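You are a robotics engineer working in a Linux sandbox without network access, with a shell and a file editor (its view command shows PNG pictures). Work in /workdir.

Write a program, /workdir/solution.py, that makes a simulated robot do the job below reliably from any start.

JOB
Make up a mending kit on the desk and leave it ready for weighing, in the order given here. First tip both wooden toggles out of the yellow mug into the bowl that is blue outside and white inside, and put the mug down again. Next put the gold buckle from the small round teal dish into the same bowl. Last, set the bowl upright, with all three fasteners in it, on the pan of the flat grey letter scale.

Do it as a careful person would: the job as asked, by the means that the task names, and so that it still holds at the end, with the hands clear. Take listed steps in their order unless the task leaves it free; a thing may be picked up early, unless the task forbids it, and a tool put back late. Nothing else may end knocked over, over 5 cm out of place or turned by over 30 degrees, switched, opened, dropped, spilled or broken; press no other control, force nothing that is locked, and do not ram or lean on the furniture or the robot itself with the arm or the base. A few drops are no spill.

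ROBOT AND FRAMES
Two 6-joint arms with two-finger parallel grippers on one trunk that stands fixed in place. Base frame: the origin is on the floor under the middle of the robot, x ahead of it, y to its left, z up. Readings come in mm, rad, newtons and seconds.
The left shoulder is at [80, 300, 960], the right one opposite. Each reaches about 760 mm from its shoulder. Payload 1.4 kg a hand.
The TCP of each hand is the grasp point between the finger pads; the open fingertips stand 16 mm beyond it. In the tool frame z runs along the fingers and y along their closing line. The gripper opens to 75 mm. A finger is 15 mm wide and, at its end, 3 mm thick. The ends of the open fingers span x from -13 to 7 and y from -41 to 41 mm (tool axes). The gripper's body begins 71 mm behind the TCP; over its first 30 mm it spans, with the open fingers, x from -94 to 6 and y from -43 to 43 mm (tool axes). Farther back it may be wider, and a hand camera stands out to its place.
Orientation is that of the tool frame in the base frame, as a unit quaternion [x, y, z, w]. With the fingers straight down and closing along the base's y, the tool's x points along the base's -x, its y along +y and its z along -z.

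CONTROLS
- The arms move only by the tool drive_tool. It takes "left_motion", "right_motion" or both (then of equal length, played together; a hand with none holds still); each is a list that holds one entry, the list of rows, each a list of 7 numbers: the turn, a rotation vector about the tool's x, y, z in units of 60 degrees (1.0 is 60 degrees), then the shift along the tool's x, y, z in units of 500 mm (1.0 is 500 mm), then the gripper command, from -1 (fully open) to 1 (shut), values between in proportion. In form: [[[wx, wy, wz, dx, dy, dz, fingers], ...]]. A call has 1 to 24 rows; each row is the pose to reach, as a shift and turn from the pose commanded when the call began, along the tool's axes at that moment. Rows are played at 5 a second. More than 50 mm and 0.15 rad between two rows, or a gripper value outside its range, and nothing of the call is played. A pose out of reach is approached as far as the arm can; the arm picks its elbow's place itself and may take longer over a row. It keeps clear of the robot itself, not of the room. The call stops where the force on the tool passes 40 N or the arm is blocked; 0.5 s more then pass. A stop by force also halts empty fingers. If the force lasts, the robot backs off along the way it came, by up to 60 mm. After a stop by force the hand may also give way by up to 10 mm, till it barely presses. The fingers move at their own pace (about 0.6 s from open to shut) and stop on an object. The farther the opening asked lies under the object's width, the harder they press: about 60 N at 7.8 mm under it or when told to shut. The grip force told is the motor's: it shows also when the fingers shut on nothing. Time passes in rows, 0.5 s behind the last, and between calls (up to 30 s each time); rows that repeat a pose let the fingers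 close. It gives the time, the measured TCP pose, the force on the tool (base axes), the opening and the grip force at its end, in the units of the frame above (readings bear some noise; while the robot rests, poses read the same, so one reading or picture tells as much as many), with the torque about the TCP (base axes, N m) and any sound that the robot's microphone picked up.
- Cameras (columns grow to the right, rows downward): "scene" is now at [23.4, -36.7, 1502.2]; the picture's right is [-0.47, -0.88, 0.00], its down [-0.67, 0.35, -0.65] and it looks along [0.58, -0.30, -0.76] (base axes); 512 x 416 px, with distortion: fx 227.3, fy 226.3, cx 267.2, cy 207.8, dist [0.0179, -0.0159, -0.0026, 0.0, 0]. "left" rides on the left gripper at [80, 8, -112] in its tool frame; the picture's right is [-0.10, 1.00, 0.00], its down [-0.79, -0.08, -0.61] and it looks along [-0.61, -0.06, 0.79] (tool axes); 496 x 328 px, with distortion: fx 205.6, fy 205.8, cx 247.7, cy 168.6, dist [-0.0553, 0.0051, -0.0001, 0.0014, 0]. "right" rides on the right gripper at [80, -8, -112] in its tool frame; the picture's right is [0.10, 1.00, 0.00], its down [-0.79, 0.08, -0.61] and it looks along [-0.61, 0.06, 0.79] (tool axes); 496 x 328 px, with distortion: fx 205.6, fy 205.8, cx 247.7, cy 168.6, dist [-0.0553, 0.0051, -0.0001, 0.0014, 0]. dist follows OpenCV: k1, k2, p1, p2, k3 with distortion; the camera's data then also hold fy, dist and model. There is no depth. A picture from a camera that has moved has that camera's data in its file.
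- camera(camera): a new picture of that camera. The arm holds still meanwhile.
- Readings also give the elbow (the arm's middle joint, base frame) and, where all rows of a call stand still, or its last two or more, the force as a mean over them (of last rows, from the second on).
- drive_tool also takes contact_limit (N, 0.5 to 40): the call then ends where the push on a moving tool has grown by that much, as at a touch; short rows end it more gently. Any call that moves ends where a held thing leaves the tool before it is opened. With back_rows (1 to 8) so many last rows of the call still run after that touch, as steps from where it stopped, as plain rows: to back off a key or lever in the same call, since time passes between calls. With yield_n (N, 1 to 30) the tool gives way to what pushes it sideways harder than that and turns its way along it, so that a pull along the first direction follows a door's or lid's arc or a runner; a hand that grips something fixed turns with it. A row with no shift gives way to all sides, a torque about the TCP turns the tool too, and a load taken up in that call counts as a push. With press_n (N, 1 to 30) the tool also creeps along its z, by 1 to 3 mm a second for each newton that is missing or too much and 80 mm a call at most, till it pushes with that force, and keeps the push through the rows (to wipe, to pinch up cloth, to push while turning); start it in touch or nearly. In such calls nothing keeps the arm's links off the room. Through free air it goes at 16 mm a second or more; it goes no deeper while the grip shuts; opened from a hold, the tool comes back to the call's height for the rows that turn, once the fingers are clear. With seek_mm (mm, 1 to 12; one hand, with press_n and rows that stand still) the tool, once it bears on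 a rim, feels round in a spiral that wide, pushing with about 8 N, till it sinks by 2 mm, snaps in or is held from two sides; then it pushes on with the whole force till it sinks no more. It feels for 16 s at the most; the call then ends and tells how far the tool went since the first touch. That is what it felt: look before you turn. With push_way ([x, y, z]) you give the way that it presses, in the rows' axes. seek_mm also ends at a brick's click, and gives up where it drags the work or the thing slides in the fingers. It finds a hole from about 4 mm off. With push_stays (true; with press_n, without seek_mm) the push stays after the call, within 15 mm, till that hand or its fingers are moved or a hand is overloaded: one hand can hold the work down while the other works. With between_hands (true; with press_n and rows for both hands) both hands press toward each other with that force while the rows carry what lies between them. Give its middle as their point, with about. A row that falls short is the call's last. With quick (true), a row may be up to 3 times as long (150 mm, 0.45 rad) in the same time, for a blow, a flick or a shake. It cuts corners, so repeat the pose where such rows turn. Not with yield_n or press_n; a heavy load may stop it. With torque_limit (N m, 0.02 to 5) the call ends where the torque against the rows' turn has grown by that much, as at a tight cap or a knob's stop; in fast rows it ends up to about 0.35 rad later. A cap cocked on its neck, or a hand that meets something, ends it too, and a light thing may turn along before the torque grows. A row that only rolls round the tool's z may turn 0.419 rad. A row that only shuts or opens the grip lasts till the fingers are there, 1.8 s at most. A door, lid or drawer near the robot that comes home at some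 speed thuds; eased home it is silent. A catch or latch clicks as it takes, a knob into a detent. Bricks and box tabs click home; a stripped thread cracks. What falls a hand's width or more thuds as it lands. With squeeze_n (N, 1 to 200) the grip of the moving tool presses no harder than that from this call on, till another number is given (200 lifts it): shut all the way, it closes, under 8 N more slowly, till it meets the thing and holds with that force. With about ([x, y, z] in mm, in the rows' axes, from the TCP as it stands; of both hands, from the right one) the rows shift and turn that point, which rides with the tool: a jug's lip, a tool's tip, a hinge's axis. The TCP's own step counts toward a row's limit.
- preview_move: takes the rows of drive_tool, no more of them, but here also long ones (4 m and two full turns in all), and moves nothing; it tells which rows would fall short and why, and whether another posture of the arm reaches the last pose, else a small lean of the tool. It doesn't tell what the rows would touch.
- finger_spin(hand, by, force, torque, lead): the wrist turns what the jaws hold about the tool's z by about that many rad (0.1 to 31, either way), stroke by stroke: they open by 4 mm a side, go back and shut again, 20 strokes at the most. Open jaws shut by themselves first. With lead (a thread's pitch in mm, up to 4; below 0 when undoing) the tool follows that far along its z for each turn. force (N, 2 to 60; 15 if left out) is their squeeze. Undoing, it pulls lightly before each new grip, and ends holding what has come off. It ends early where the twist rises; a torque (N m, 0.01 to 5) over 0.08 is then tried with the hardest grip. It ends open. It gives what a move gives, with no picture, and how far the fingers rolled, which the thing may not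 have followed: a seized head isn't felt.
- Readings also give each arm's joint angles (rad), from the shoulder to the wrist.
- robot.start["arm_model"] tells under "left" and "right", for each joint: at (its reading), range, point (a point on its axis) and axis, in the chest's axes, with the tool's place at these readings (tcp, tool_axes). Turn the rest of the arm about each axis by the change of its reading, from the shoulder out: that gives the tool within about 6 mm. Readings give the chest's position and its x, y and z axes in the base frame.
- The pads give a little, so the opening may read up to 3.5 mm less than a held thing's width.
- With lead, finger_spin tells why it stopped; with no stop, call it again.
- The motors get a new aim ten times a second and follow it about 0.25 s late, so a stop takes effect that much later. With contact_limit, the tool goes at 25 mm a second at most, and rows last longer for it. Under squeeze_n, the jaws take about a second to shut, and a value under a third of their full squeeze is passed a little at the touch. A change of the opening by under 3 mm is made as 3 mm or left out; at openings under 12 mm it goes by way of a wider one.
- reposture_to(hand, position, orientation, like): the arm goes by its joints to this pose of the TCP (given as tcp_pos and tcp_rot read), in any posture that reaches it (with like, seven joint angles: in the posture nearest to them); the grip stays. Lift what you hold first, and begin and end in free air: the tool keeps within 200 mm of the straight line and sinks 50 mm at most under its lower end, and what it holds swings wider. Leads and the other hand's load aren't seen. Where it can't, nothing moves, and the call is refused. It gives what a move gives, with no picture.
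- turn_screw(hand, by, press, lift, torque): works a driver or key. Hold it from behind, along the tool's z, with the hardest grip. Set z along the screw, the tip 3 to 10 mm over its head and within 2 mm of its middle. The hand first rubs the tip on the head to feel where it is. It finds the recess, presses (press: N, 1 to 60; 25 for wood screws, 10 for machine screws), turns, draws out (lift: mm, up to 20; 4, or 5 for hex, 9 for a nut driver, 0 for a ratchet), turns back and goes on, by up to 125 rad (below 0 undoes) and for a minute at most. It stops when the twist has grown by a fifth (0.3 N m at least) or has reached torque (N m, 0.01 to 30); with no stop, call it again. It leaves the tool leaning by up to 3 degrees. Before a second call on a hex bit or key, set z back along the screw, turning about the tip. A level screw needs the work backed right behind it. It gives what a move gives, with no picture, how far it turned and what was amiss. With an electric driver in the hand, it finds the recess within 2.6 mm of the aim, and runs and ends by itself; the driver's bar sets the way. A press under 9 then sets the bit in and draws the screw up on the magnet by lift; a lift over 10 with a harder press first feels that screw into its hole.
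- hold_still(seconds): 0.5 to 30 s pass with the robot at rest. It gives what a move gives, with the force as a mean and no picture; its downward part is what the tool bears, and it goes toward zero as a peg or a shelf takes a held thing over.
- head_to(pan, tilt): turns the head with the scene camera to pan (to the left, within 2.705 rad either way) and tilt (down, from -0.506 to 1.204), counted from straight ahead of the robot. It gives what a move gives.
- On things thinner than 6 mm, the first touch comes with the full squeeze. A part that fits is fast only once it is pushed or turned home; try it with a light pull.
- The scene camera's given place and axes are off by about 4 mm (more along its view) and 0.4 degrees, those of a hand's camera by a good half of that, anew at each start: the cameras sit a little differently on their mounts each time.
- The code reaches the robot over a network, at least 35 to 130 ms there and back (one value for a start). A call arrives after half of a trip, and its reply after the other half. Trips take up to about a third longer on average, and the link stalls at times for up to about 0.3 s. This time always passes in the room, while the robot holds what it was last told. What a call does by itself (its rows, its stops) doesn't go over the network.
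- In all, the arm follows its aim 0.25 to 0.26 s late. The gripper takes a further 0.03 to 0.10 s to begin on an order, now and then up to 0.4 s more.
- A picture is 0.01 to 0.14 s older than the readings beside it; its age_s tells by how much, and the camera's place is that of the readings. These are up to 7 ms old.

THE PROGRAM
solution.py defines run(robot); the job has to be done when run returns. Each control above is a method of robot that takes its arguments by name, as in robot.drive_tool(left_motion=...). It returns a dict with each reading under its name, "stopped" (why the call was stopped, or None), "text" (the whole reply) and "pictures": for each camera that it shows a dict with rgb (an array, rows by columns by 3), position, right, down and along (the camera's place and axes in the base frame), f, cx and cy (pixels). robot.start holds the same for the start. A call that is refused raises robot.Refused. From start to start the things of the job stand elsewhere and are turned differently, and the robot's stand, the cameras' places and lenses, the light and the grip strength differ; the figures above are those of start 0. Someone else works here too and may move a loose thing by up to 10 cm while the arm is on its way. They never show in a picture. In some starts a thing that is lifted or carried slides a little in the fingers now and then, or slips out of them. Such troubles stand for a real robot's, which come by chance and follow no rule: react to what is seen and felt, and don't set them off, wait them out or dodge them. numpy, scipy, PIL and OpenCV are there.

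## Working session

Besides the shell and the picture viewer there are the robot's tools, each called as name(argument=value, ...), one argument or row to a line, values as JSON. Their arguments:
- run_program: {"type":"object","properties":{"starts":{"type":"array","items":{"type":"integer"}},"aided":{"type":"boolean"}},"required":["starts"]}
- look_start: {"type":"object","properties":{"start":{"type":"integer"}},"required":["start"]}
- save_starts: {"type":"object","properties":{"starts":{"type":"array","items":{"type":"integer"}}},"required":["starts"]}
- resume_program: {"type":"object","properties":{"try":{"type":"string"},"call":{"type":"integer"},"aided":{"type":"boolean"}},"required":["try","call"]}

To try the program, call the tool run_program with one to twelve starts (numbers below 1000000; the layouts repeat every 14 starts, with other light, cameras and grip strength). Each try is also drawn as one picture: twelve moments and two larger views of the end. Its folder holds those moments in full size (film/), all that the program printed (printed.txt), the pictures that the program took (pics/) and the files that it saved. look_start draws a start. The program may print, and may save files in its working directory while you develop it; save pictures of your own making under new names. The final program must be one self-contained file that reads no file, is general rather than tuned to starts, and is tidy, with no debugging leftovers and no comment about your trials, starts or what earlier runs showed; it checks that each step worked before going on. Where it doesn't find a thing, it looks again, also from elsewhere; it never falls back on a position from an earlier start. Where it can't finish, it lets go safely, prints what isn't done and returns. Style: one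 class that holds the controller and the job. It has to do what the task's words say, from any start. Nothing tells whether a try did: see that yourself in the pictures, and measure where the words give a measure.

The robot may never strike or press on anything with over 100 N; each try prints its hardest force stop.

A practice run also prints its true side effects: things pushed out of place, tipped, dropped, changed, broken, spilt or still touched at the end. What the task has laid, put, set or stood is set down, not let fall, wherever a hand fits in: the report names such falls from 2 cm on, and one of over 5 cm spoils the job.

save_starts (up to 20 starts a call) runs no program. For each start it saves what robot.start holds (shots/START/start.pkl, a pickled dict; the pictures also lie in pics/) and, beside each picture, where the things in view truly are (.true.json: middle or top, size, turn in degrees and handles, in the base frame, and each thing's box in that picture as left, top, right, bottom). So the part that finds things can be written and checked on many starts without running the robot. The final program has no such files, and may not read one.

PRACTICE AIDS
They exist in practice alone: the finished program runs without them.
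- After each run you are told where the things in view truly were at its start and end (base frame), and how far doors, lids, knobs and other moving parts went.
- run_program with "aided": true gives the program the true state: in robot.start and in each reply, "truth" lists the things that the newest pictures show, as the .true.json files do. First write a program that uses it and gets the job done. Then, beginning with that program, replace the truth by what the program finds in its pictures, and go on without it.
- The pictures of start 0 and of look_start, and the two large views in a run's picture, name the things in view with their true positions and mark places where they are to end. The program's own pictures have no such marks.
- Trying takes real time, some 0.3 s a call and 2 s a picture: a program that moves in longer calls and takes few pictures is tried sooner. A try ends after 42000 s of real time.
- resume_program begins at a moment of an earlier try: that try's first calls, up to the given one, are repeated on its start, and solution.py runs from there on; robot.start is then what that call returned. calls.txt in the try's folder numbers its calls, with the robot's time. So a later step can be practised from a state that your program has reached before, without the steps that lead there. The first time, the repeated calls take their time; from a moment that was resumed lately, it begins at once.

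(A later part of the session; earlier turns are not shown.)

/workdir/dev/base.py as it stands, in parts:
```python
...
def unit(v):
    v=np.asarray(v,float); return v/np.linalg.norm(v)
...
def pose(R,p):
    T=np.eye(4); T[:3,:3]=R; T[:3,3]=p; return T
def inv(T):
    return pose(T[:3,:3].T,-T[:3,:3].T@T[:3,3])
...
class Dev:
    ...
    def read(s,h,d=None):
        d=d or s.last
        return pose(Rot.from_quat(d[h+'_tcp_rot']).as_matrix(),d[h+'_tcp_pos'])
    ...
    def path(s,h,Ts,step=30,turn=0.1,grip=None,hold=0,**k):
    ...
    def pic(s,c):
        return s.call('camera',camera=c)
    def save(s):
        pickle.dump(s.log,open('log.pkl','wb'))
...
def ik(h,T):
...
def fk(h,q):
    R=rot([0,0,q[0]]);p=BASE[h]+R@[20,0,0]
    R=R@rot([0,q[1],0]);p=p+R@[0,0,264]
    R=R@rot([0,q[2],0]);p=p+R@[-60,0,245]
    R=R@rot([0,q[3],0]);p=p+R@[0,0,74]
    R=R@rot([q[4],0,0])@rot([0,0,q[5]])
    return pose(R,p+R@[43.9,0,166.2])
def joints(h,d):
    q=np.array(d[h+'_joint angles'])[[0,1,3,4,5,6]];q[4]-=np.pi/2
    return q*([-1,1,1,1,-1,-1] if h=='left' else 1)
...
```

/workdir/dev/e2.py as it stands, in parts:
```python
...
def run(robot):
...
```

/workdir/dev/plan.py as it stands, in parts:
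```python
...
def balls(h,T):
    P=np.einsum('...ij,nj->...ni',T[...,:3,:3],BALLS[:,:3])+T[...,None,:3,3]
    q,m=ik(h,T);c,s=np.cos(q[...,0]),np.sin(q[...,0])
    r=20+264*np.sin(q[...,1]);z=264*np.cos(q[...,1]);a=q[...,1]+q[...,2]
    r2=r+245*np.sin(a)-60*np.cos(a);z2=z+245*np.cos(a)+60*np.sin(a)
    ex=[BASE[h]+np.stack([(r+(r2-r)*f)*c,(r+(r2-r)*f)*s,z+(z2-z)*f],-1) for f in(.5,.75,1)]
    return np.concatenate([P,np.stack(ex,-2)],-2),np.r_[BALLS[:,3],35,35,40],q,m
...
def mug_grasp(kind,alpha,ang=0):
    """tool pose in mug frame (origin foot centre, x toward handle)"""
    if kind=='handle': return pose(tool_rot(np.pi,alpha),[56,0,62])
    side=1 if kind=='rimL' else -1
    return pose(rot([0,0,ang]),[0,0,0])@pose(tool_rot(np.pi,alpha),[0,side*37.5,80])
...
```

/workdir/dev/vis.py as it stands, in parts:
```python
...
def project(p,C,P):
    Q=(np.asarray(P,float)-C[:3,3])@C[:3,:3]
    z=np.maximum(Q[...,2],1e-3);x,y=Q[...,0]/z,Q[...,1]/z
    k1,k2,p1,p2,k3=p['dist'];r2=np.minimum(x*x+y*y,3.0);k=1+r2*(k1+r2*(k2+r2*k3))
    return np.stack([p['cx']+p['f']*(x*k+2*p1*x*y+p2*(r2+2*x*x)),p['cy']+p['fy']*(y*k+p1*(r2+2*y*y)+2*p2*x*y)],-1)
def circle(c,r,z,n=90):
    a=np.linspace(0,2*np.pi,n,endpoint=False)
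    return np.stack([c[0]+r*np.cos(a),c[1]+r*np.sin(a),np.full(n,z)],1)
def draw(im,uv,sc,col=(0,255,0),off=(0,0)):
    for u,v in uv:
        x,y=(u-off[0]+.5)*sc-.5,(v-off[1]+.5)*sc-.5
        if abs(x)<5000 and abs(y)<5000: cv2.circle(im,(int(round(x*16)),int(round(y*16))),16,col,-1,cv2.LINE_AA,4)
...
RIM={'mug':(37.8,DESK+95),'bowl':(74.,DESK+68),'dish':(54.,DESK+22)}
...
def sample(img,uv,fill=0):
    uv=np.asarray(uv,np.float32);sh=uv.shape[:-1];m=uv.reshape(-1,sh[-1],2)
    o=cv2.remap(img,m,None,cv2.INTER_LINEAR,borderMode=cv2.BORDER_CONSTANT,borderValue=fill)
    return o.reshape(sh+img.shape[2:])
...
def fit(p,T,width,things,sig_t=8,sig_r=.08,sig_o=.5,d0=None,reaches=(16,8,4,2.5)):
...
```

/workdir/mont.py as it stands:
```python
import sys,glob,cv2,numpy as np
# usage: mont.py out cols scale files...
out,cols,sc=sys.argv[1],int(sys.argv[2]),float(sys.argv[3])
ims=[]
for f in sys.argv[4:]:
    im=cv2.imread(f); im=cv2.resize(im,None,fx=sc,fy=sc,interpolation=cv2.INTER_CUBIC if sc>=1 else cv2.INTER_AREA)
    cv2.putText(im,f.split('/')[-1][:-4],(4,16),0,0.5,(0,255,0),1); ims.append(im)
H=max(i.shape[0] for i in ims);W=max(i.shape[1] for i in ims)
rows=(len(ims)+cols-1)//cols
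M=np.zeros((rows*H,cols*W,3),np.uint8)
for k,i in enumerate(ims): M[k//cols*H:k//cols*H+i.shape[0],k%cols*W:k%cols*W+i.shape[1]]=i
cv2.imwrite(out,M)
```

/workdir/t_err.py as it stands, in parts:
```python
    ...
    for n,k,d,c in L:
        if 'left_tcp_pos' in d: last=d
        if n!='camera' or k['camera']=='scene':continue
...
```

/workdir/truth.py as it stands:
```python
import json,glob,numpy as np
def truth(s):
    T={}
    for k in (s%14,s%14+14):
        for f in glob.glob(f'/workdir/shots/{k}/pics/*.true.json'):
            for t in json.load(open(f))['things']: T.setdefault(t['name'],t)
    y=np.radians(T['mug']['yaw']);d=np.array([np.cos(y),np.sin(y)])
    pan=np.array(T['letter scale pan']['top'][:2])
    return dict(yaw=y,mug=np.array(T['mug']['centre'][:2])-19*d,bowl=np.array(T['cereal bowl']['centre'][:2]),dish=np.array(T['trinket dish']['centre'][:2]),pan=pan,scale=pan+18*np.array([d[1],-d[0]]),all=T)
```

run_program(
  starts=[10,3],
  aided=true,
)

```text
start 10: the program ran to its end; ended at 79 s after 56 calls; force stops 0; side effects: none; picture: runs/004_start10/film.png
truly, at the start (base frame, mm): mug middle [437.0, -206.0, 807.0], turned -175.0 degrees; cereal bowl middle [433.0, -18.0, 794.0], turned -139.0 degrees; belt buckle middle [417.0, 194.0, 766.0], turned -175.0 degrees; letter scale pan top [656.0, -103.0, 778.0], turned -175.0 degrees; trinket dish middle [417.0, 194.0, 771.0], turned -175.0 degrees; thread spool middle [571.0, 359.0, 787.0], turned -132.0 degrees; sewing machine switch middle [604.0, 347.0, 795.0], turned to -0.0 degrees (shut 0.0, open 20.0); sewing speed dial middle [615.0, 380.0, 875.0], turned to 0.0 degrees (shut 0.0, open 70.0); stitch selector middle [615.0, 380.0, 965.0], turned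 to 0.0 degrees (shut 0.0, open 70.0); battery charger middle [684.0, -343.0, 776.0], turned -85.0 degrees; handwheel middle [696.0, 319.0, 975.0], turned to -0.0 degrees (shut 0.0, open 360.0); ink pad middle [491.0, -583.0, 766.0], turned -85.0 degrees; charger contact 1 middle [710.0, -308.0, 790.0], slid to -0.0 (shut 0.0, open 4.0); charger contact 2 middle [712.0, -329.0, 790.0], slid to -0.0 (shut 0.0, open 4.0); charger contact 3 middle [714.0, -351.0, 790.0], slid to -0.0 (shut 0.0, open 4.0); rubber stamp middle [571.0, -575.0, 794.0], turned -85.0 degrees
truly, at the end (base frame, mm): mug middle [434.0, -209.0, 807.0], turned -169.0 degrees; cereal bowl middle [430.0, -19.0, 794.0], turned -132.0 degrees; wooden toggle middle [452.0, -42.0, 779.0], turned -129.0 degrees; wooden toggle middle [433.0, -27.0, 773.0], turned -36.0 degrees; belt buckle middle [417.0, 194.0, 766.0], turned -175.0 degrees; letter scale pan top [656.0, -103.0, 778.0], turned -175.0 degrees; trinket dish middle [417.0, 194.0, 771.0], turned -175.0 degrees; thread spool middle [571.0, 359.0, 787.0], turned -132.0 degrees; letter scale tare button middle [591.0, -5.0, 779.0], slid to -0.0 (shut 0.0, open 2.0); sewing machine switch middle [604.0, 347.0, 795.0], turned to -0.0 degrees (shut 0.0, open 20.0); sewing speed dial middle [615.0, 380.0, 875.0], turned to 0.0 degrees (shut 0.0, open 70.0); stitch selector middle [615.0, 380.0, 965.0], turned to 0.0 degrees (shut 0.0, open 70.0); letter scale middle [654.0, -85.0, 769.0], turned -175.0 degrees; handwheel middle [696.0, 319.0, 975.0], turned to -0.0 degrees (shut 0.0, open 360.0); winder spindle middle [689.0, 391.0, 1033.0], turned to 0.0 degrees (shut 0.0, open 360.0); sewing machine middle [676.0, 525.0, 926.0], turned -85.0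 degrees
truly, parts that move: sewing machine switch turns from 0 (shut) to 20 (open) degrees: -0 at the start, -0 to -0 on the way, -0 at the end; sewing speed dial turns from 0 (shut) to 70 (open) degrees: 0 at the start, 0 to 0 on the way, 0 at the end; stitch selector turns from 0 (shut) to 70 (open) degrees: 0 at the start, 0 to 0 on the way, 0 at the end; handwheel turns from 0 (shut) to 360 (open) degrees: -0 at the start, -0 to -0 on the way, -0 at the end; charger contact 1 slides from 0 (shut) to 4 (open) mm: -0 at the start, -0 to -0 on the way, -0 at the end; charger contact 2 slides from 0 (shut) to 4 (open) mm: -0 at the start, -0 to -0 on the way, -0 at the end; charger contact 3 slides from 0 (shut) to 4 (open) mm: -0 at the start, -0 to -0 on the way, -0 at the end; winder spindle turns from 0 (shut) to 360 (open) degrees: 0 at the start, 0 to 0 on the way, 0 at the end
.6, -2.0] w 8.4 51.0
95 t 33.0 pos [387.1 -16.6 878.8] d [ -2.7  -5.  -14.5] dr [-4.3 -0.4 -0.4] F [-4.2, 0.8, -1.2] w 8.4 50.8
[(88, [392.0, 24.0, 905.0])] []
100 t 35.1 pos [389.  -17.5 880.5] d [ -2.4  -3.7 -16.5] dr [-4.4 -0.2  0.3] F [-5.6, -0.4, -1.3] w 8.4 51.1
[(93, [396.0, 22.0, 909.0])] []
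105 t 37.1 pos [389.4 -19.4 883.3] d [ -3.5  -3.3 -17. ] dr [-4.6 -0.3  0.6] F [-3.9, -1.0, -1.9] w 8.4 51.2
[(98, [399.0, 18.0, 914.0])] []
110 t 39.0 pos [391.1 -20.7 888.1] d [ -3.4  -2.4 -15.4] dr [-4.2 -0.6  0.7] F [-4.0, 0.9, -2.2] w 8.4 51.6
[(103, [402.0, 14.0, 922.0])] []
115 t 41.0 pos [392.  -22.5 890.5] d [ -4.1  -1.9 -15.9] dr [-4.4 -0.4  0.9] F [-5.4, 1.1, -2.1] w 8.4 50.7
[(108, [405.0, 10.0, 926.0])] []
120 t 43.0 pos [394.  -25.3 897.4] d [ -3.7  -2.4 -11.6] dr [-3.7 -0.8  1. ] F [-2.4, -0.4, -0.9] w 8.4 51.1
[(113, [410.0, 3.0, 935.0])] [{'name': 'wooden toggle', 'centre': [440.0, -29.0, 773.0], 'size': [34.0, 11.0, 11.0], 'yaw': -47.0, 'tilt': 180, 'foot_top_z': [768.0, 779.0]}]
125 t 45.0 pos [395.1 -28.8 904.2] d [-4.2 -3.6 -7.2] dr [-2.9 -1.   1.5] F [-5.3, -0.6, 0.5] w 8.4 51.1
[(119, [414.0, -5.0, 944.0])] [{'name': 'wooden toggle', 'centre': [447.0, -45.0, 791.0], 'size': [34.0, 11.0, 11.0], 'yaw': -140.0, 'tilt': 55, 'foot_top_z': [783.0, 800.0]}]
 t 60.7 pos [ 451.3 -239.2  845.1] d [-11.3  -2.4  -9.3] dr [-1.2  2.6 -0.3] F [1.0, 1.4, -0.4] w 8.4 50.6
 t 62.1 pos [ 452.2 -239.3  842.9] d [-10.4  -2.5  -8.5] dr [-1.1  2.5 -0.4] F [-0.2, 0.9, -0.2] w 8.4 50.7
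[-1.53, 0.72, 0.83]
 t 63.3 pos [ 453.6 -238.8  842.7] d [-9.  -2.  -5.7] dr [-1.   2.  -0.2] F [-1.1, 0.6, 1.1] w 8.4 51.6
[-1.79, 0.53, 1.67]
 t 64.6 pos [ 456.  -238.4  842.4] d [-6.6 -1.6 -3. ] dr [-1.   1.5 -0.2] F [-0.6, 0.4, 1.6] w 8.4 51.5
[-0.62, 0.66, 2.35]
 t 65.8 pos [ 456.5 -238.5  841.9] d [-6.1 -1.7 -0.5] dr [-0.5  1.6 -0. ] F [-3.2, 0.0, 3.5] w 8.4 51.5
[-2.81, -0.62, 4.3]
 t 67.0 pos [ 457.3 -238.3  841.9] d [-5.3 -1.5  2.5] dr [-0.5  1.3 -0.1] F [-2.8, 0.1, 6.1] w 8.4 51.0
[-3.15, -0.59, 6.69]
 t 68.3 pos [ 460.  -237.2  841.7] d [-2.6 -0.4  5.3] dr [-0.1  0.6  0.2] F [-2.0, -1.3, 6.2] w 8.4 51.2
[-2.12, -0.42, 6.71]
 t 69.5 pos [ 460.1 -237.1  841.3] d [-2.5 -0.3  7.9] dr [-0.1  0.6  0.2] F [-3.5, -1.3, 9.2] w 8.4 51.1
[-3.62, -1.44, 9.8]
 t 70.8 pos [ 460.5 -237.   841.1] d [-2.1 -0.2 10.7] dr [0.  0.4 0.1] F [-3.6, -1.0, 12.5] w 8.4 51.3
[-3.89, -1.82, 12.36]
 t 72.6 pos [ 463.7 -237.   834.7] d [ 1.1 -0.2  4.3] dr [ 0.2 -0.1  0.1] F [0.7, 0.2, 2.2] w 45.4 0.1

start 3: the program ran to its end; ended at 73 s after 54 calls; force stops 0; side effects: none; picture: runs/004_start3/film.png
truly, at the start (base frame, mm): mug middle [542.0, -210.0, 807.0], turned -177.0 degrees; cereal bowl middle [505.0, -16.0, 794.0], turned 137.0 degrees; belt buckle middle [536.0, 190.0, 766.0], turned -177.0 degrees; letter scale pan top [765.0, -115.0, 778.0], turned -177.0 degrees; trinket dish middle [536.0, 190.0, 771.0], turned -177.0 degrees; thread spool middle [697.0, 350.0, 787.0], turned -134.0 degrees; sewing machine switch middle [730.0, 337.0, 795.0], turned to -0.0 degrees (shut 0.0, open 20.0); sewing speed dial middle [741.0, 369.0, 875.0], turned to 0.0 degrees (shut 0.0, open 70.0); stitch selector middle [741.0, 369.0, 965.0], turned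 to 0.0 degrees (shut 0.0, open 70.0); ink pad middle [582.0, -589.0, 766.0], turned -87.0 degrees; rubber stamp middle [662.0, -584.0, 794.0], turned -87.0 degrees; flat battery middle [754.0, -453.0, 766.0], turned -173.0 degrees; battery charger middle [784.0, -357.0, 776.0], turned -87.0 degrees; flat battery middle [756.0, -481.0, 766.0], turned 178.0 degrees; charger contact 1 middle [811.0, -322.0, 790.0], slid to -0.0 (shut 0.0, open 4.0); charger contact 2 middle [813.0, -344.0, 790.0], slid to -0.0 (shut 0.0, open 4.0)
truly, at the end (base frame, mm): mug middle [551.0, -193.0, 826.0], turned -171.0 degrees; cereal bowl middle [558.0, -183.0, 794.0], turned 167.0 degrees; wooden toggle middle [563.0, -159.0, 773.0], turned -16.0 degrees; belt buckle middle [536.0, 190.0, 766.0], turned -177.0 degrees; letter scale pan top [765.0, -115.0, 778.0], turned -177.0 degrees; trinket dish middle [536.0, 190.0, 771.0], turned -177.0 degrees; letter scale tare button middle [704.0, -15.0, 779.0], slid to -0.0 (shut 0.0, open 2.0); thread spool middle [697.0, 350.0, 787.0], turned -134.0 degrees; letter scale middle [764.0, -97.0, 769.0], turned -177.0 degrees; sewing machine switch middle [730.0, 337.0, 795.0], turned to -0.0 degrees (shut 0.0, open 20.0); sewing speed dial middle [741.0, 369.0, 875.0], turned to 0.0 degrees (shut 0.0, open 70.0); stitch selector middle [741.0, 369.0, 965.0], turned to 0.0 degrees (shut 0.0, open 70.0); handwheel middle [820.0, 305.0, 975.0], turned to -0.0 degrees (shut 0.0, open 360.0); winder spindle middle [816.0, 377.0, 1033.0], turned to 0.0 degrees (shut 0.0, open 360.0)
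truly, parts that move: sewing machine switch turns from 0 (shut) to 20 (open) degrees: -0 at the start, -0 to -0 on the way, -0 at the end; sewing speed dial turns from 0 (shut) to 70 (open) degrees: 0 at the start, 0 to 0 on the way, 0 at the end; stitch selector turns from 0 (shut) to 70 (open) degrees: 0 at the start, 0 to 0 on the way, 0 at the end; charger contact 1 slides from 0 (shut) to 4 (open) mm: -0 at the start, -0 to -0 on the way, -0 at the end; charger contact 2 slides from 0 (shut) to 4 (open) mm: -0 at the start, -0 to -0 on the way, -0 at the end; handwheel turns from 0 (shut) to 360 (open) degrees: -0 at the start, -0 to -0 on the way, -0 at the end; letter scale tare button slides from 0 (shut) to 2 (open) mm: -0 at the start, -0 to -0 on the way, -0 at the end; charger contact 3 slides from 0 (shut) to 4 (open) mm: -0 at the start, -0 to -0 on the way, -0 at the end
55.  58.  40.  77.  45.  84.]
 [ 37.  37.  67.  54.  -6.  79.]
 [ 12.  54.  82.  20. -84.  92.]]
 t 23.8 pos [417.   66.4 895. ] d [-8.4  1.2 -9.7] dr [0.6 3.1 0.3] F [-2.9, -6.4, -4.3] w 13.1 57.5
 t 28.0 pos [453.3  11.6 930.2] d [-2.  -1.8 -4.9] dr [-2.4  0.3 -0.4] F [-0.6, 0.4, -0.9] w 13.1 56.2
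95 t 29.9 pos [457.    4.2 928. ] d [ -2.3  -2.3 -10.2] dr [-3.1  0.4 -0.6] F [0.2, 0.6, -1.4] w 13.1 56.8
[(91, [467.0, 29.0, 882.0])] []
100 t 31.8 pos [461.3  -2.2 925.2] d [ -2.1  -1.7 -15.3] dr [-3.6  0.6 -0.7] F [-4.9, -1.2, -1.5] w 13.1 57.7
[(96, [469.0, 26.0, 881.0])] []
105 t 33.6 pos [466.1  -8.6 926.3] d [ -1.4  -0.9 -15.8] dr [-4.3  0.3 -1.2] F [-2.9, -0.3, -1.0] w 13.1 57.2
[(100, [473.0, 22.0, 883.0])] []
110 t 35.5 pos [469.6 -15.3 924.8] d [ -2.   -0.5 -18.1] dr [-4.5  0.6 -0.7] F [-5.9, 0.7, -1.7] w 13.1 56.5
[(105, [475.0, 19.0, 883.0])] []
115 t 37.3 pos [473.7 -21.1 924. ] d [ -2.1   0.9 -19.1] dr [-4.4  0.6 -0.9] F [-3.6, 0.1, -1.7] w 13.1 56.8
[(110, [478.0, 16.0, 885.0])] []
120 t 39.1 pos [479.6 -26.2 925.8] d [ -0.3   2.9 -16.7] dr [-4.1  0.  -0.8] F [-1.3, -0.4, -1.0] w 13.1 56.8
[(115, [483.0, 14.0, 889.0])] []
125 t 41.0 pos [485.4 -31.6 926.4] d [  1.5   4.5 -14.8] dr [-4.   0.1 -1.7] F [-0.5, 0.0, -1.5] w 13.1 57.4
[(120, [489.0, 12.0, 893.0])] []
 t 54.2 pos [ 502.1 -200.9  845. ] d [-0.5 10.1  8.3] dr [ 1.5 -0.2  1.6] F [-1.3, 1.3, 5.4] w 13.1 56.9
 t 55.5 pos [ 502.3 -200.9  844.5] d [-0.3 10.1 10.8] dr [ 1.7 -0.5  1.6] F [-2.8, 1.5, 4.8] w 13.1 56.9
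[-3.11, 0.78, 5.8]
 t 56.6 pos [ 503.  -200.8  844.1] d [ 0.4 10.2 13.4] dr [ 1.7 -0.7  1.5] F [-3.1, 0.5, 6.7] w 13.1 57.4
[-3.95, 0.48, 6.73]
 t 57.8 pos [ 507.  -200.4  842.6] d [ 4.4 10.6 14.9] dr [ 1.6 -1.7  1.3] F [-3.1, 0.2, 5.9] w 13.1 57.3
[-3.38, 0.34, 6.37]
 t 59.0 pos [ 507.2 -200.2  842.2] d [ 4.6 10.8 17.5] dr [ 1.6 -1.7  1.3] F [-4.4, 0.5, 7.3] w 13.1 56.9
[-4.92, 0.08, 7.5]
 t 60.2 pos [ 511.6 -200.3  840.9] d [ 9.  10.7 19.2] dr [ 1.6 -2.8  1.1] F [-3.0, 0.5, 6.2] w 13.1 57.5
[-2.9, 0.86, 6.53]
 t 61.4 pos [ 511.8 -200.4  840.3] d [ 9.2 10.6 21.6] dr [ 1.7 -3.3  1.1] F [-3.9, 0.8, 7.6] w 13.1 57.0
[-4.18, 0.89, 7.9]
 t 62.5 pos [ 514.4 -200.2  839.3] d [11.8 10.8 23.6] dr [ 1.8 -3.9  1. ] F [-4.1, 0.9, 6.9] w 13.1 57.6
[-3.48, 0.65, 7.71]
 t 63.7 pos [ 514.4 -200.   838.8] d [11.8 11.  26.1] dr [ 1.8 -4.1  1. ] F [-5.0, 0.0, 7.9] w 13.1 56.4
[-4.32, -0.02, 8.78]
 t 65.5 pos [ 512.2 -202.2  830.6] d [ 9.6  8.8 17.9] dr [ 1.4 -3.7  0.8] F [-3.2, 1.6, 4.9] w 45.1 0.0
```

```bash
cd /workdir; head -22 runs/004_start10/printed.txt | cut -c1-330; echo; head -16 runs/004_start3/printed.txt | cut -c1-330; R=runs/004_start10; python3 mont.py v/a.png 4 0.78 $(ls $R/pics/*right.png | tail -n +2) $(ls runs/004_start3/pics/*right.png | sed -n '4,7p;9p;11p')
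```

```text
mug now [437.0, -206.0, 807.0] [433.0, -18.0, 794.0]
[ 0.7 -4.4  2.5] [-0.5  0.5 -3.1]
  settled 1 [0.5 0.2 0.9]
  settled 3 [1.2 0.3 1.9]
 t 13.7 pos [ 461.4 -237.1  840.5] d [-2.1 -0.7 -2.3] dr [ 0.1  0.4 -0.1] F [-1.7, -1.5, -0.1] w 45.1 0.0
closed t 15.7 pos [ 462.  -235.9  841.4] d [-1.5  0.5 -1.4] dr [0.4 0.2 0.1] F [-0.8, -0.7, 1.3] w 8.6 51.2
lifted t 17.9 pos [ 449.6 -239.7  863.1] d [-13.9  -3.3 -19.7] dr [-0.6  3.7 -0.4] F [-1.3, -1.1, -5.4] w 8.4 50.6
[{'name': 'mug', 'centre': [420.0, -213.0, 829.0], 'size': [116.0, 78.0, 95.0], 'yaw': -169.0, 'tilt': 2, 'foot_top_z': [779.0, 879.0], 'handles': [[367.0, -223.0, 839.0]]}] [0.39, -0.26, -5.89]
[305. 170.] 0.13059716566628427 [[ 55.  39.  70.  74.  45.  96.]
 [ 36.  28.  88.  52.  -6.  82.]
 [ 16.  62.  72.  79. -79.  44.]]
 t 26.7 pos [374.6   2.9 914.6] d [-4.  -1.5 -7.8] dr [-0.3  2.1  0.1] F [1.1, -0.7, -1.4] w 8.4 51.2
 t 30.9 pos [385.5 -15.7 875.4] d [ -2.8  -6.2 -14.1] dr [-4.3  0.  -0.4] F [-3.7, -0.6, -2.0] w 8.4 51.0
95 t 33.0 pos [387.1 -16.6 878.8] d [ -2.7  -5.  -14.5] dr [-4.3 -0.4 -0.4] F [-4.2, 0.8, -1.2] w 8.4 50.8
[(88, [392.0, 24.0, 905.0])] []
100 t 35.1 pos [389.  -17.5 880.5] d [ -2.4  -3.7 -16.5] dr [-4.4 -0.2  0.3] F [-5.6, -0.4, -1.3] w 8.4 51.1
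[(93, [396.0, 22.0, 909.0])] []
105 t 37.1 pos [389.4 -19.4 883.3] d [ -3.5  -3.3 -17. ] dr [-4.6 -0.3  0.6] F [-3.9, -1.0, -1.9] w 8.4 51.2
[(98, [399.0, 18.0, 914.0])] []
110 t 39.0 pos [391.1 -20.7 888.1] d [ -3.4  -2.4 -15.4] dr [-4.2 -0.6  0.7] F [-4.0, 0.9, -2.2] w 8.4 51.6
[(103, [402.0, 14.0, 922.0])] []
115 t 41.0 pos [392.  -22.5 890.5] d [ -4.1  -1.9 -15.9] dr [-4.4 -0.4  0.9] F [-5.4, 1.1, -2.1] w 8.4 50.7

mug now [542.0, -210.0, 807.0] [505.0, -16.0, 794.0]
[ 0.2 -1.   3.6] [-0.2  0.2 -1.2]
  settled 3 [ 0.4 -0.4  1.1]
  settled 2 [-0.4 -0.3  0.5]
 t 13.2 pos [ 503.  -210.7  824.2] d [2.4 0.9 5.6] dr [ 0.5 -0.5 -0.2] F [-0.2, 0.2, 0.9] w 45.1 0.1
closed t 15.2 pos [ 501.4 -210.9  822.7] d [0.8 0.7 4.1] dr [ 0.3 -0.3 -0.1] F [-0.8, -0.7, 2.1] w 13.1 57.3
lifted t 17.3 pos [ 482.6 -215.6  834.5] d [-18.   -4.  -24.1] dr [-1.1  5.1  0.1] F [1.0, -0.4, -5.4] w 13.1 57.1
[{'name': 'mug', 'centre': [525.0, -215.0, 814.0], 'size': [116.0, 78.0, 95.0], 'yaw': -178.0, 'tilt': 6, 'foot_top_z': [760.0, 868.0], 'handles': [[472.0, -217.0, 827.0]]}] [1.89, 0.34, -6.4]
[300. 150.] 0.0636151445905574 [[ 55.  58.  40.  77.  45.  84.]
 [ 37.  37.  67.  54.  -6.  79.]
 [ 12.  54.  82.  20. -84.  92.]]
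 t 23.8 pos [417.   66.4 895. ] d [-8.4  1.2 -9.7] dr [0.6 3.1 0.3] F [-2.9, -6.4, -4.3] w 13.1 57.5
 t 28.0 pos [453.3  11.6 930.2] d [-2.  -1.8 -4.9] dr [-2.4  0.3 -0.4] F [-0.6, 0.4, -0.9] w 13.1 56.2
95 t 29.9 pos [457.    4.2 928. ] d [ -2.3  -2.3 -10.2] dr [-3.1  0.4 -0.6] F [0.2, 0.6, -1.4] w 13.1 56.8
[(91, [467.0, 29.0, 882.0])] []
100 t 31.8 pos [461.3  -2.2 925.2] d [ -2.1  -1.7 -15.3] dr [-3.6  0.6 -0.7] F [-4.9, -1.2, -1.5] w 13.1 57.7
```

View /workdir/v/a.png

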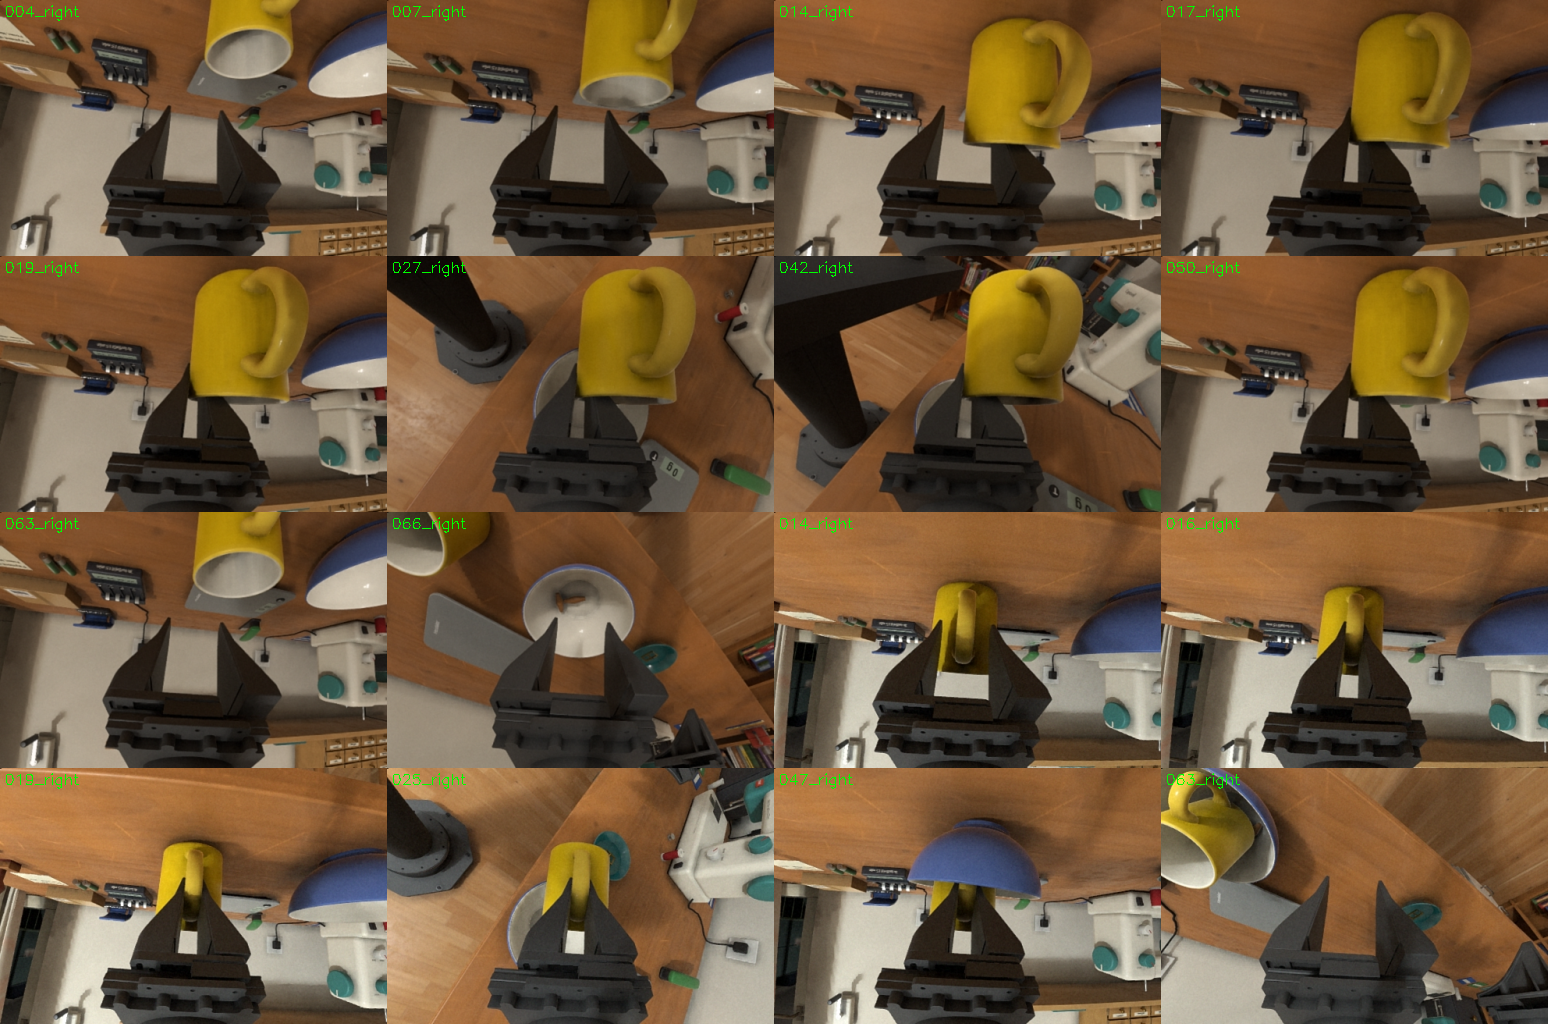

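View /workdir/runs/004_start3/film.png

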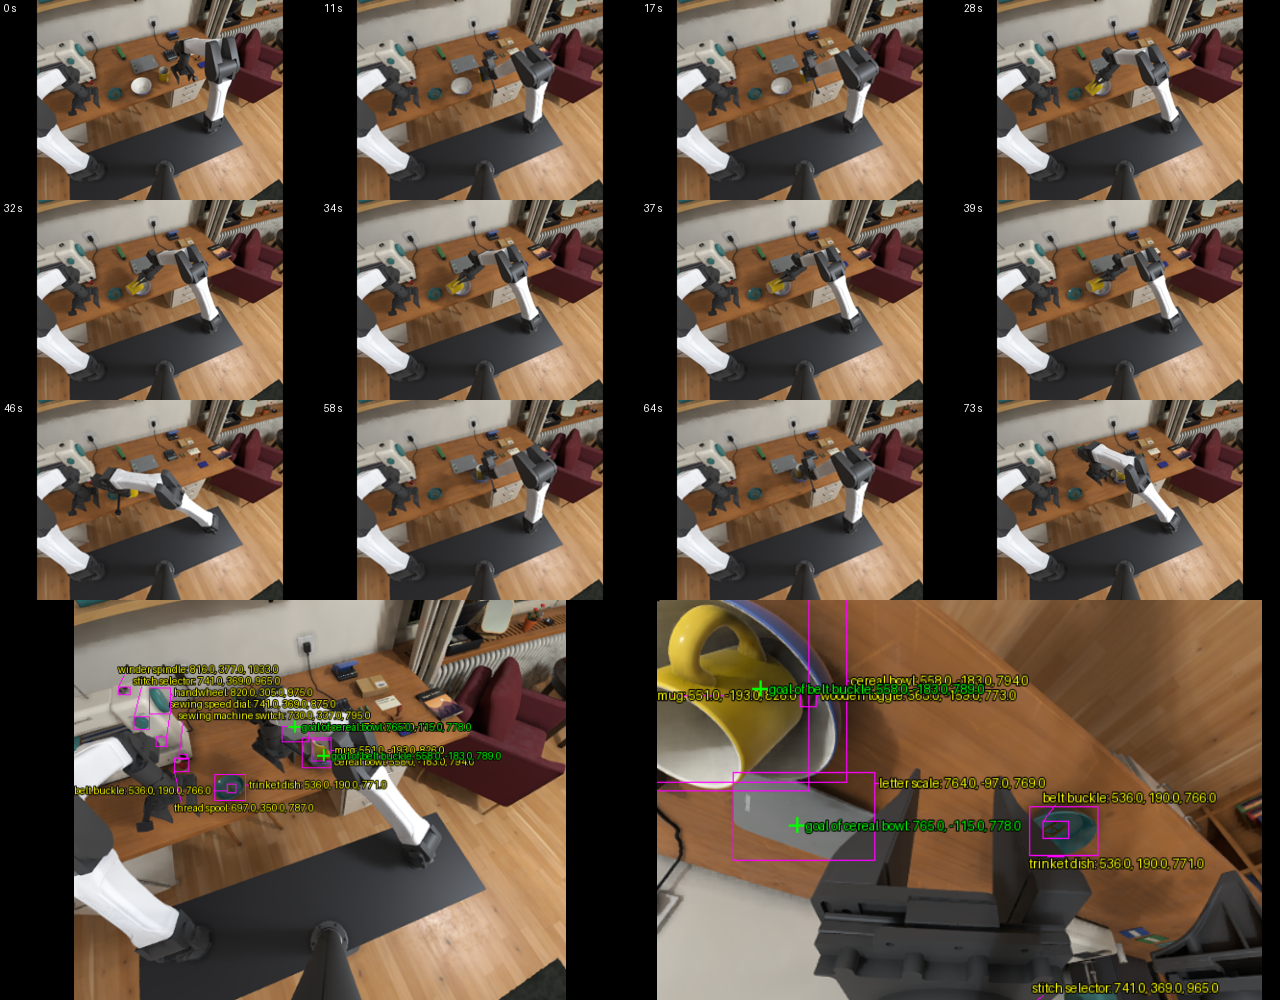

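```bash
cd /workdir
python3 -c "
for f in('base','vis','plan'):exec(open(f'dev/{f}.py').read())
np.set_printoptions(precision=2,suppress=True,linewidth=200)
s=Dev.__new__(Dev)
def jac(h,q,c):
    P=lambda q:(fk(h,q)@np.r_[c,1])[2]
    return np.array([(P(q+1e-4*e)-P(q))/1e-4 for e in np.eye(6)])/1000
X=[]
for run,kind in(('003_start10',None),('002_start10',None),('004_start10','rimL'),('004_start3','handle')):
    L=pickle.load(open(f'runs/{run}/log.pkl','rb'));prev=None
    if run[:3]=='002':continue
    for i,(n,k,d,c) in enumerate(L):
        if n!='drive_tool':continue
        h='right';qc=ik(h,c[h])[0];q=joints(h,d);rows=np.array(k[h+'_motion'][0])
        held=kind and d[h+'_gripper_width']<20
        J=jac(h,q,(inv(mug_grasp(kind,.785,.16 if kind!='handle' else 0))@[3,0,45,1])[:3]) if held else np.zeros(6)
        if prev is not None and (run=='003_start10' and i%3==0 or held and d['clock']<54): print(run[:3],d['clock'],'dq',np.degrees(qc-prev).round(),'err',np.degrees(q-qc),'J',J)
        prev=qc
"
```

```text
003 12.8 dq [-18. -11.  24. -16. -33. -78.] err [ 0.18  0.85 -0.33  0.49  0.33  0.53] J [0. 0. 0. 0. 0. 0.]
003 16.3 dq [  9.   9. -19.  17.  14. -14.] err [-0.23 -0.49  0.42 -0.15 -0.23  0.26] J [0. 0. 0. 0. 0. 0.]
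003 23.7 dq [ 6. -3.  5. -7.  4. 16.] err [-0.25  1.02 -0.84  0.83 -0.41 -0.34] J [0. 0. 0. 0. 0. 0.]
004 15.7 dq [0. 0. 0. 0. 0. 0.] err [-0.01  0.08  0.32 -0.13 -0.39  0.29] J [ 0.   -0.38 -0.32 -0.13 -0.04  0.03]
004 17.9 dq [ 0. -6. -4. 10.  0.  0.] err [-0.12  1.34  1.47  1.    0.18  0.06] J [ 0.   -0.37 -0.32 -0.12 -0.04  0.03]
004 19.2 dq [ 0. -5. -7. 12.  0.  0.] err [-0.12  1.33  0.97  1.68  0.18 -0.23] J [ 0.   -0.37 -0.35 -0.12 -0.04  0.03]
004 24.6 dq [ 38.  29. -42.  51.  39.  78.] err [-0.17  0.13  1.47 -0.06 -1.   -0.55] J [-0.   -0.43 -0.3  -0.05  0.04  0.02]
004 26.7 dq [ 10.   7. -10.  13.  10.  19.] err [-0.17  0.4   0.38  0.08 -1.53 -0.62] J [-0.   -0.45 -0.28 -0.03  0.08  0.03]
004 30.9 dq [-34.   1.  21. -29. -93. -22.] err [0.17 0.11 0.83 0.43 4.07 0.41] J [-0.   -0.42 -0.25 -0.02 -0.19 -0.01]
004 33.0 dq [-1.  2. -1.  2. -5. -2.] err [ 0.19 -0.18  1.23 -0.51  4.16  0.72] J [ 0.   -0.41 -0.24 -0.02 -0.19 -0.01]
004 35.1 dq [-1.  2. -1.  2. -5. -2.] err [0.29 0.58 0.18 0.26 4.18 0.11] J [ 0.   -0.41 -0.23 -0.01 -0.2  -0.01]
004 37.1 dq [-1.  2. -2.  3. -5. -2.] err [0.28 0.42 0.31 0.23 4.52 0.15] J [ 0.   -0.41 -0.22  0.   -0.2  -0.01]
004 39.0 dq [-1.  3. -2.  3. -5. -3.] err [ 0.23  0.09  0.59 -0.49  4.31  0.43] J [ 0.   -0.41 -0.21  0.01 -0.2  -0.02]
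004 41.0 dq [-1.  3. -3.  5. -5. -4.] err [ 0.12  0.13  0.77 -0.81  4.23  0.89] J [ 0.   -0.41 -0.2   0.02 -0.2  -0.02]
004 43.0 dq [-0.  4. -4.  7. -4. -6.] err [-0.1  -0.42  0.95 -1.31  3.88  1.21] J [ 0.   -0.41 -0.19  0.03 -0.19 -0.02]
004 45.0 dq [ -0.   6.  -6.  13.  -4. -11.] err [-0.31 -0.59  0.67 -0.76  3.58  0.67] J [ 0.   -0.4  -0.17  0.05 -0.17 -0.02]
004 50.7 dq [ 36. -28.   2. -12. 115.  48.] err [-0.31  0.51  0.66  0.67 -1.23 -0.63] J [ 0.   -0.45 -0.3  -0.05  0.05  0.02]
004 51.8 dq [ 3.  4. -5.  6. 10.  4.] err [-0.28  0.4   0.5   0.37 -1.53 -0.39] J [ 0.   -0.45 -0.28 -0.03  0.08  0.03]
004 15.2 dq [0. 0. 0. 0. 0. 0.] err [-0.03 -0.61 -0.22  0.47 -0.15  0.14] J [ 0.   -0.48 -0.37 -0.19  0.02  0.  ]
004 17.3 dq [ 0. -6. -3.  9.  0.  0.] err [-0.03  1.78  0.86  2.55 -0.15  0.14] J [ 0.   -0.46 -0.36 -0.17  0.02 -0.  ]
004 18.5 dq [ 0. -6. -6. 11.  0.  0.] err [-0.03  1.11  1.55  2.47 -0.15  0.02] J [ 0.   -0.46 -0.39 -0.17  0.02 -0.  ]
004 23.8 dq [ 41.  44. -74.  70.  37.  75.] err [-0.04  0.06  1.26  0.03 -2.88 -0.14] J [ 0.   -0.49 -0.27 -0.01  0.13 -0.  ]
004 28.0 dq [-34. -16.  40. -40. -94.  -5.] err [ 0.2  -0.24  0.04  1.46  2.24 -0.07] J [ 0.   -0.48 -0.31 -0.07 -0.16  0.01]
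004 29.9 dq [-2.  1. -0. -1. -5.  0.] err [ 0.18 -0.08  0.4   1.29  2.97 -0.26] J [ 0.   -0.48 -0.3  -0.06 -0.17  0.01]
004 31.8 dq [-2.  2. -0. -1. -5.  0.] err [ 0.26  0.24  0.73  0.87  3.41 -0.3 ] J [ 0.   -0.47 -0.29 -0.05 -0.18  0.01]
004 33.6 dq [-1.  2. -0. -1. -5.  1.] err [ 0.24 -0.06  0.98  0.45  4.23  0.11] J [ 0.   -0.47 -0.28 -0.05 -0.19  0.01]
004 35.5 dq [-1.  2. -0. -1. -5.  1.] err [ 0.23  0.34  0.45  1.69  4.35 -0.73] J [ 0.   -0.47 -0.27 -0.04 -0.2   0.01]
004 37.3 dq [-1.  2. -0. -2. -5.  1.] err [ 0.24  0.19  1.16  0.45  4.34 -0.28] J [ 0.   -0.46 -0.26 -0.03 -0.2   0.01]
004 39.1 dq [-1.  2.  0. -4. -5.  3.] err [ 0.37  0.36  0.42  0.84  4.18 -0.64] J [-0.   -0.46 -0.25 -0.03 -0.2   0.01]
004 41.0 dq [-1.  1.  2. -9. -5.  7.] err [ 0.32 -0.14  1.14 -1.01  4.37  1.07] J [ 0.   -0.47 -0.25 -0.04 -0.2   0.01]
004 46.5 dq [ 40.  -2. -35.  51. 119. -10.] err [ 0.39  0.32  0.56 -0.09 -3.61  0.1 ] J [-0.   -0.5  -0.29 -0.04  0.1   0.  ]
004 47.5 dq [ 2.  6. -7.  6.  9.  2.] err [ 0.13 -0.62  2.52 -1.29 -2.82 -0.43] J [ 0.   -0.49 -0.27 -0.02  0.13  0.  ]
004 52.6 dq [-41. -44.  74. -70. -37. -75.] err [ 0.49  1.51  0.52  2.65 -1.47  0.65] J [-0.   -0.47 -0.39 -0.17  0.02  0.  ]
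```

```bash
cd /workdir
cat > t_geo.py <<'E'
for f in('base','vis','plan'):exec(open(f'dev/{f}.py').read())
from truth import truth
s=Dev.__new__(Dev);t=truth(10)
def views(run):
    out=[]
    for n,k,d,c in pickle.load(open(f'runs/{run}/log.pkl','rb')):
        if 'left_tcp_pos' in d: last=d
        if n=='camera' and k['camera']!='scene':
            h=k['camera'];out.append((d['pictures'][h],s.read(h,last),last[h+'_gripper_width']))
    return out
def cut(v,o,a,b,ext,sc,grid=10):
    p,T,w=v;C=fit(p,T,w,{k:t[k] for k in RIM})[3]
    u=np.arange(ext[0],ext[1],1/sc);vv=np.arange(ext[3],ext[2],-1/sc);U,V=np.meshgrid(u,vv)
    im=np.ascontiguousarray(sample(p['rgb'],project(p,C,np.array(o)+U[...,None]*a+V[...,None]*b))[:,:,::-1])
    for x in range(-200,200,grid):
        for y in range(-200,200,grid): cv2.circle(im,(int((x-ext[0])*sc),int((ext[3]-y)*sc)),2 if x%50==0 and y%50==0 else 1,(0,255,0) if x and y else(0,0,255),-1)
    return im
V=views('003_start10');V2=views('002_start10')
d=np.array([np.cos(t['yaw']),np.sin(t['yaw']),0]);e=np.array([-d[1],d[0],0]);Z=np.array([0,0,1.])
a=cut(V[2],[*t['mug'],760],d,Z,(-45,85,-5,105),4)
b=cut(V[5],[*t['scale'],778],e,-d,(-130,130,-110,110),2)
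c=cut(V2[-1],[*t['dish'],767],e,-d,(-65,65,-55,55),4)
V4=views('004_start10')
p,T,w=V4[-1];C=fit(p,T,w,{'bowl':t['bowl']-[3,1]})[3]
prof=[(30,0),(32,6),(48,16),(61,31),(70,50),(75,68)]
ims=[]
for p,C,xy in[(V[4][0],fit(*V[4],{k:t[k] for k in RIM})[3],t['bowl']),(V[9][0],fit(*V[9],{k:t[k] for k in RIM})[3],t['bowl'])]:
    o=project(p,C,[*xy,800]).astype(int)-[87,73];im=cv2.resize(np.ascontiguousarray(cv2.copyMakeBorder(p['rgb'],0,50,0,50,0)[o[1]:o[1]+147,o[0]:o[0]+174,::-1]),(520,440),interpolation=cv2.INTER_CUBIC)
    for r,z in prof: draw(im,project(p,C,circle(xy,r,760+z,60)),2.99,off=o)
    ims.append(im)
q=cv2.imread('runs/004_start3/pics/047_right.png')[60:207,160:334];ims.append(cv2.resize(q,(520,440),interpolation=cv2.INTER_CUBIC))
cv2.imwrite('v/a.png',np.vstack([np.hstack([a,b,c]),np.hstack(ims)]))
E
python3 t_geo.py
```

```text
(no output)
```

View /workdir/v/a.png

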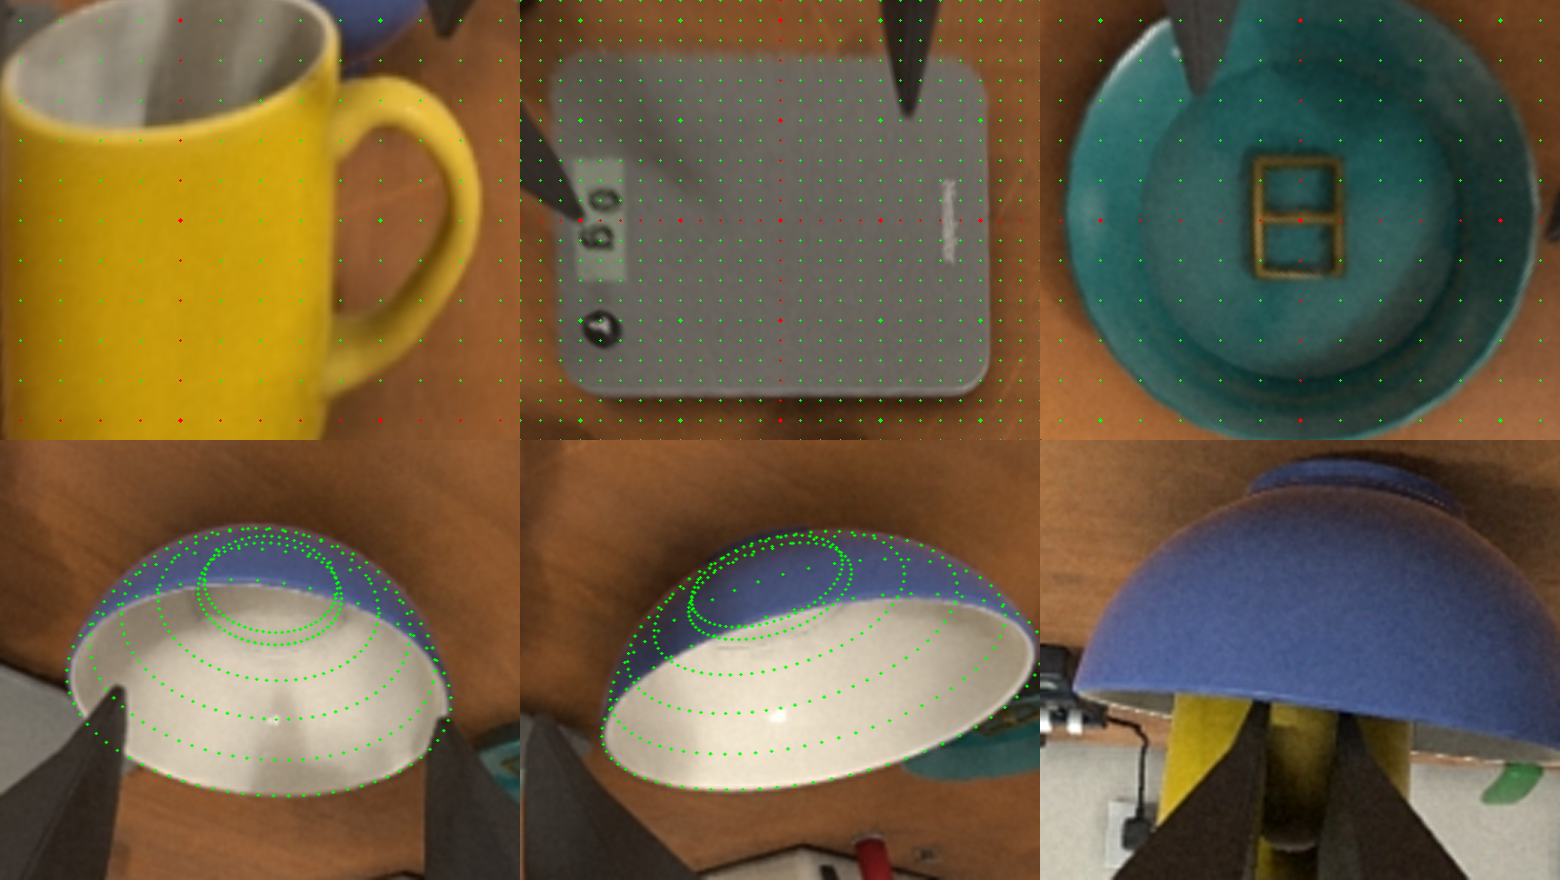

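```bash
cd /workdir
cat > dev/e3.py <<'E'
def run(robot):
    s=Dev(robot);r=np.radians
    tr={t['name']:t for t in robot.start['truth']}
    bowl=np.array(tr['cereal bowl']['centre'][:2]);rng=np.random.default_rng(1)
    try:
        h='right';s.path(h,[pose(s.cmd[h][:3,:3],s.cmd[h][:3,3]+[0,0,60])])
        Q=[]
        while len(Q)<12:
            q=rng.uniform(r([-5,-20,30,-40,-80,-110]),r([45,70,130,80,80,110]));T=fk(h,q)
            if not(930<T[2,3]<1000 and T[1,3]<0 and 330<T[0,3]<620): continue
            P,rad,_,m=balls(h,T)
            if (P[:,2]-rad).min()<900 or m<.1: continue
            cam=T@[80,-8,-112,1];al=T[:3,:3]@unit([-.4,.06,.9]);v=unit(np.r_[bowl-[0,70],820]-cam[:3])
            if al@v>.9 and v[2]<-.5: Q.append(q)
        Q.sort(key=lambda q:q[5])
        for q in Q:
            qa=ik(h,s.cmd[h])[0];n=int(np.abs(q-qa).max()/.1)+1
            Ts=[fk(h,qa+(q-qa)*(i+1)/n) for i in range(n)]
            if min(T[2,3] for T in Ts)<890: continue
            s.path(h,Ts,step=48,turn=.145,hold=1);s.pic(h)
    finally:
        s.save()
E
cat dev/base.py dev/vis.py dev/plan.py dev/e3.py > solution.py
```

```text
(no output)
```

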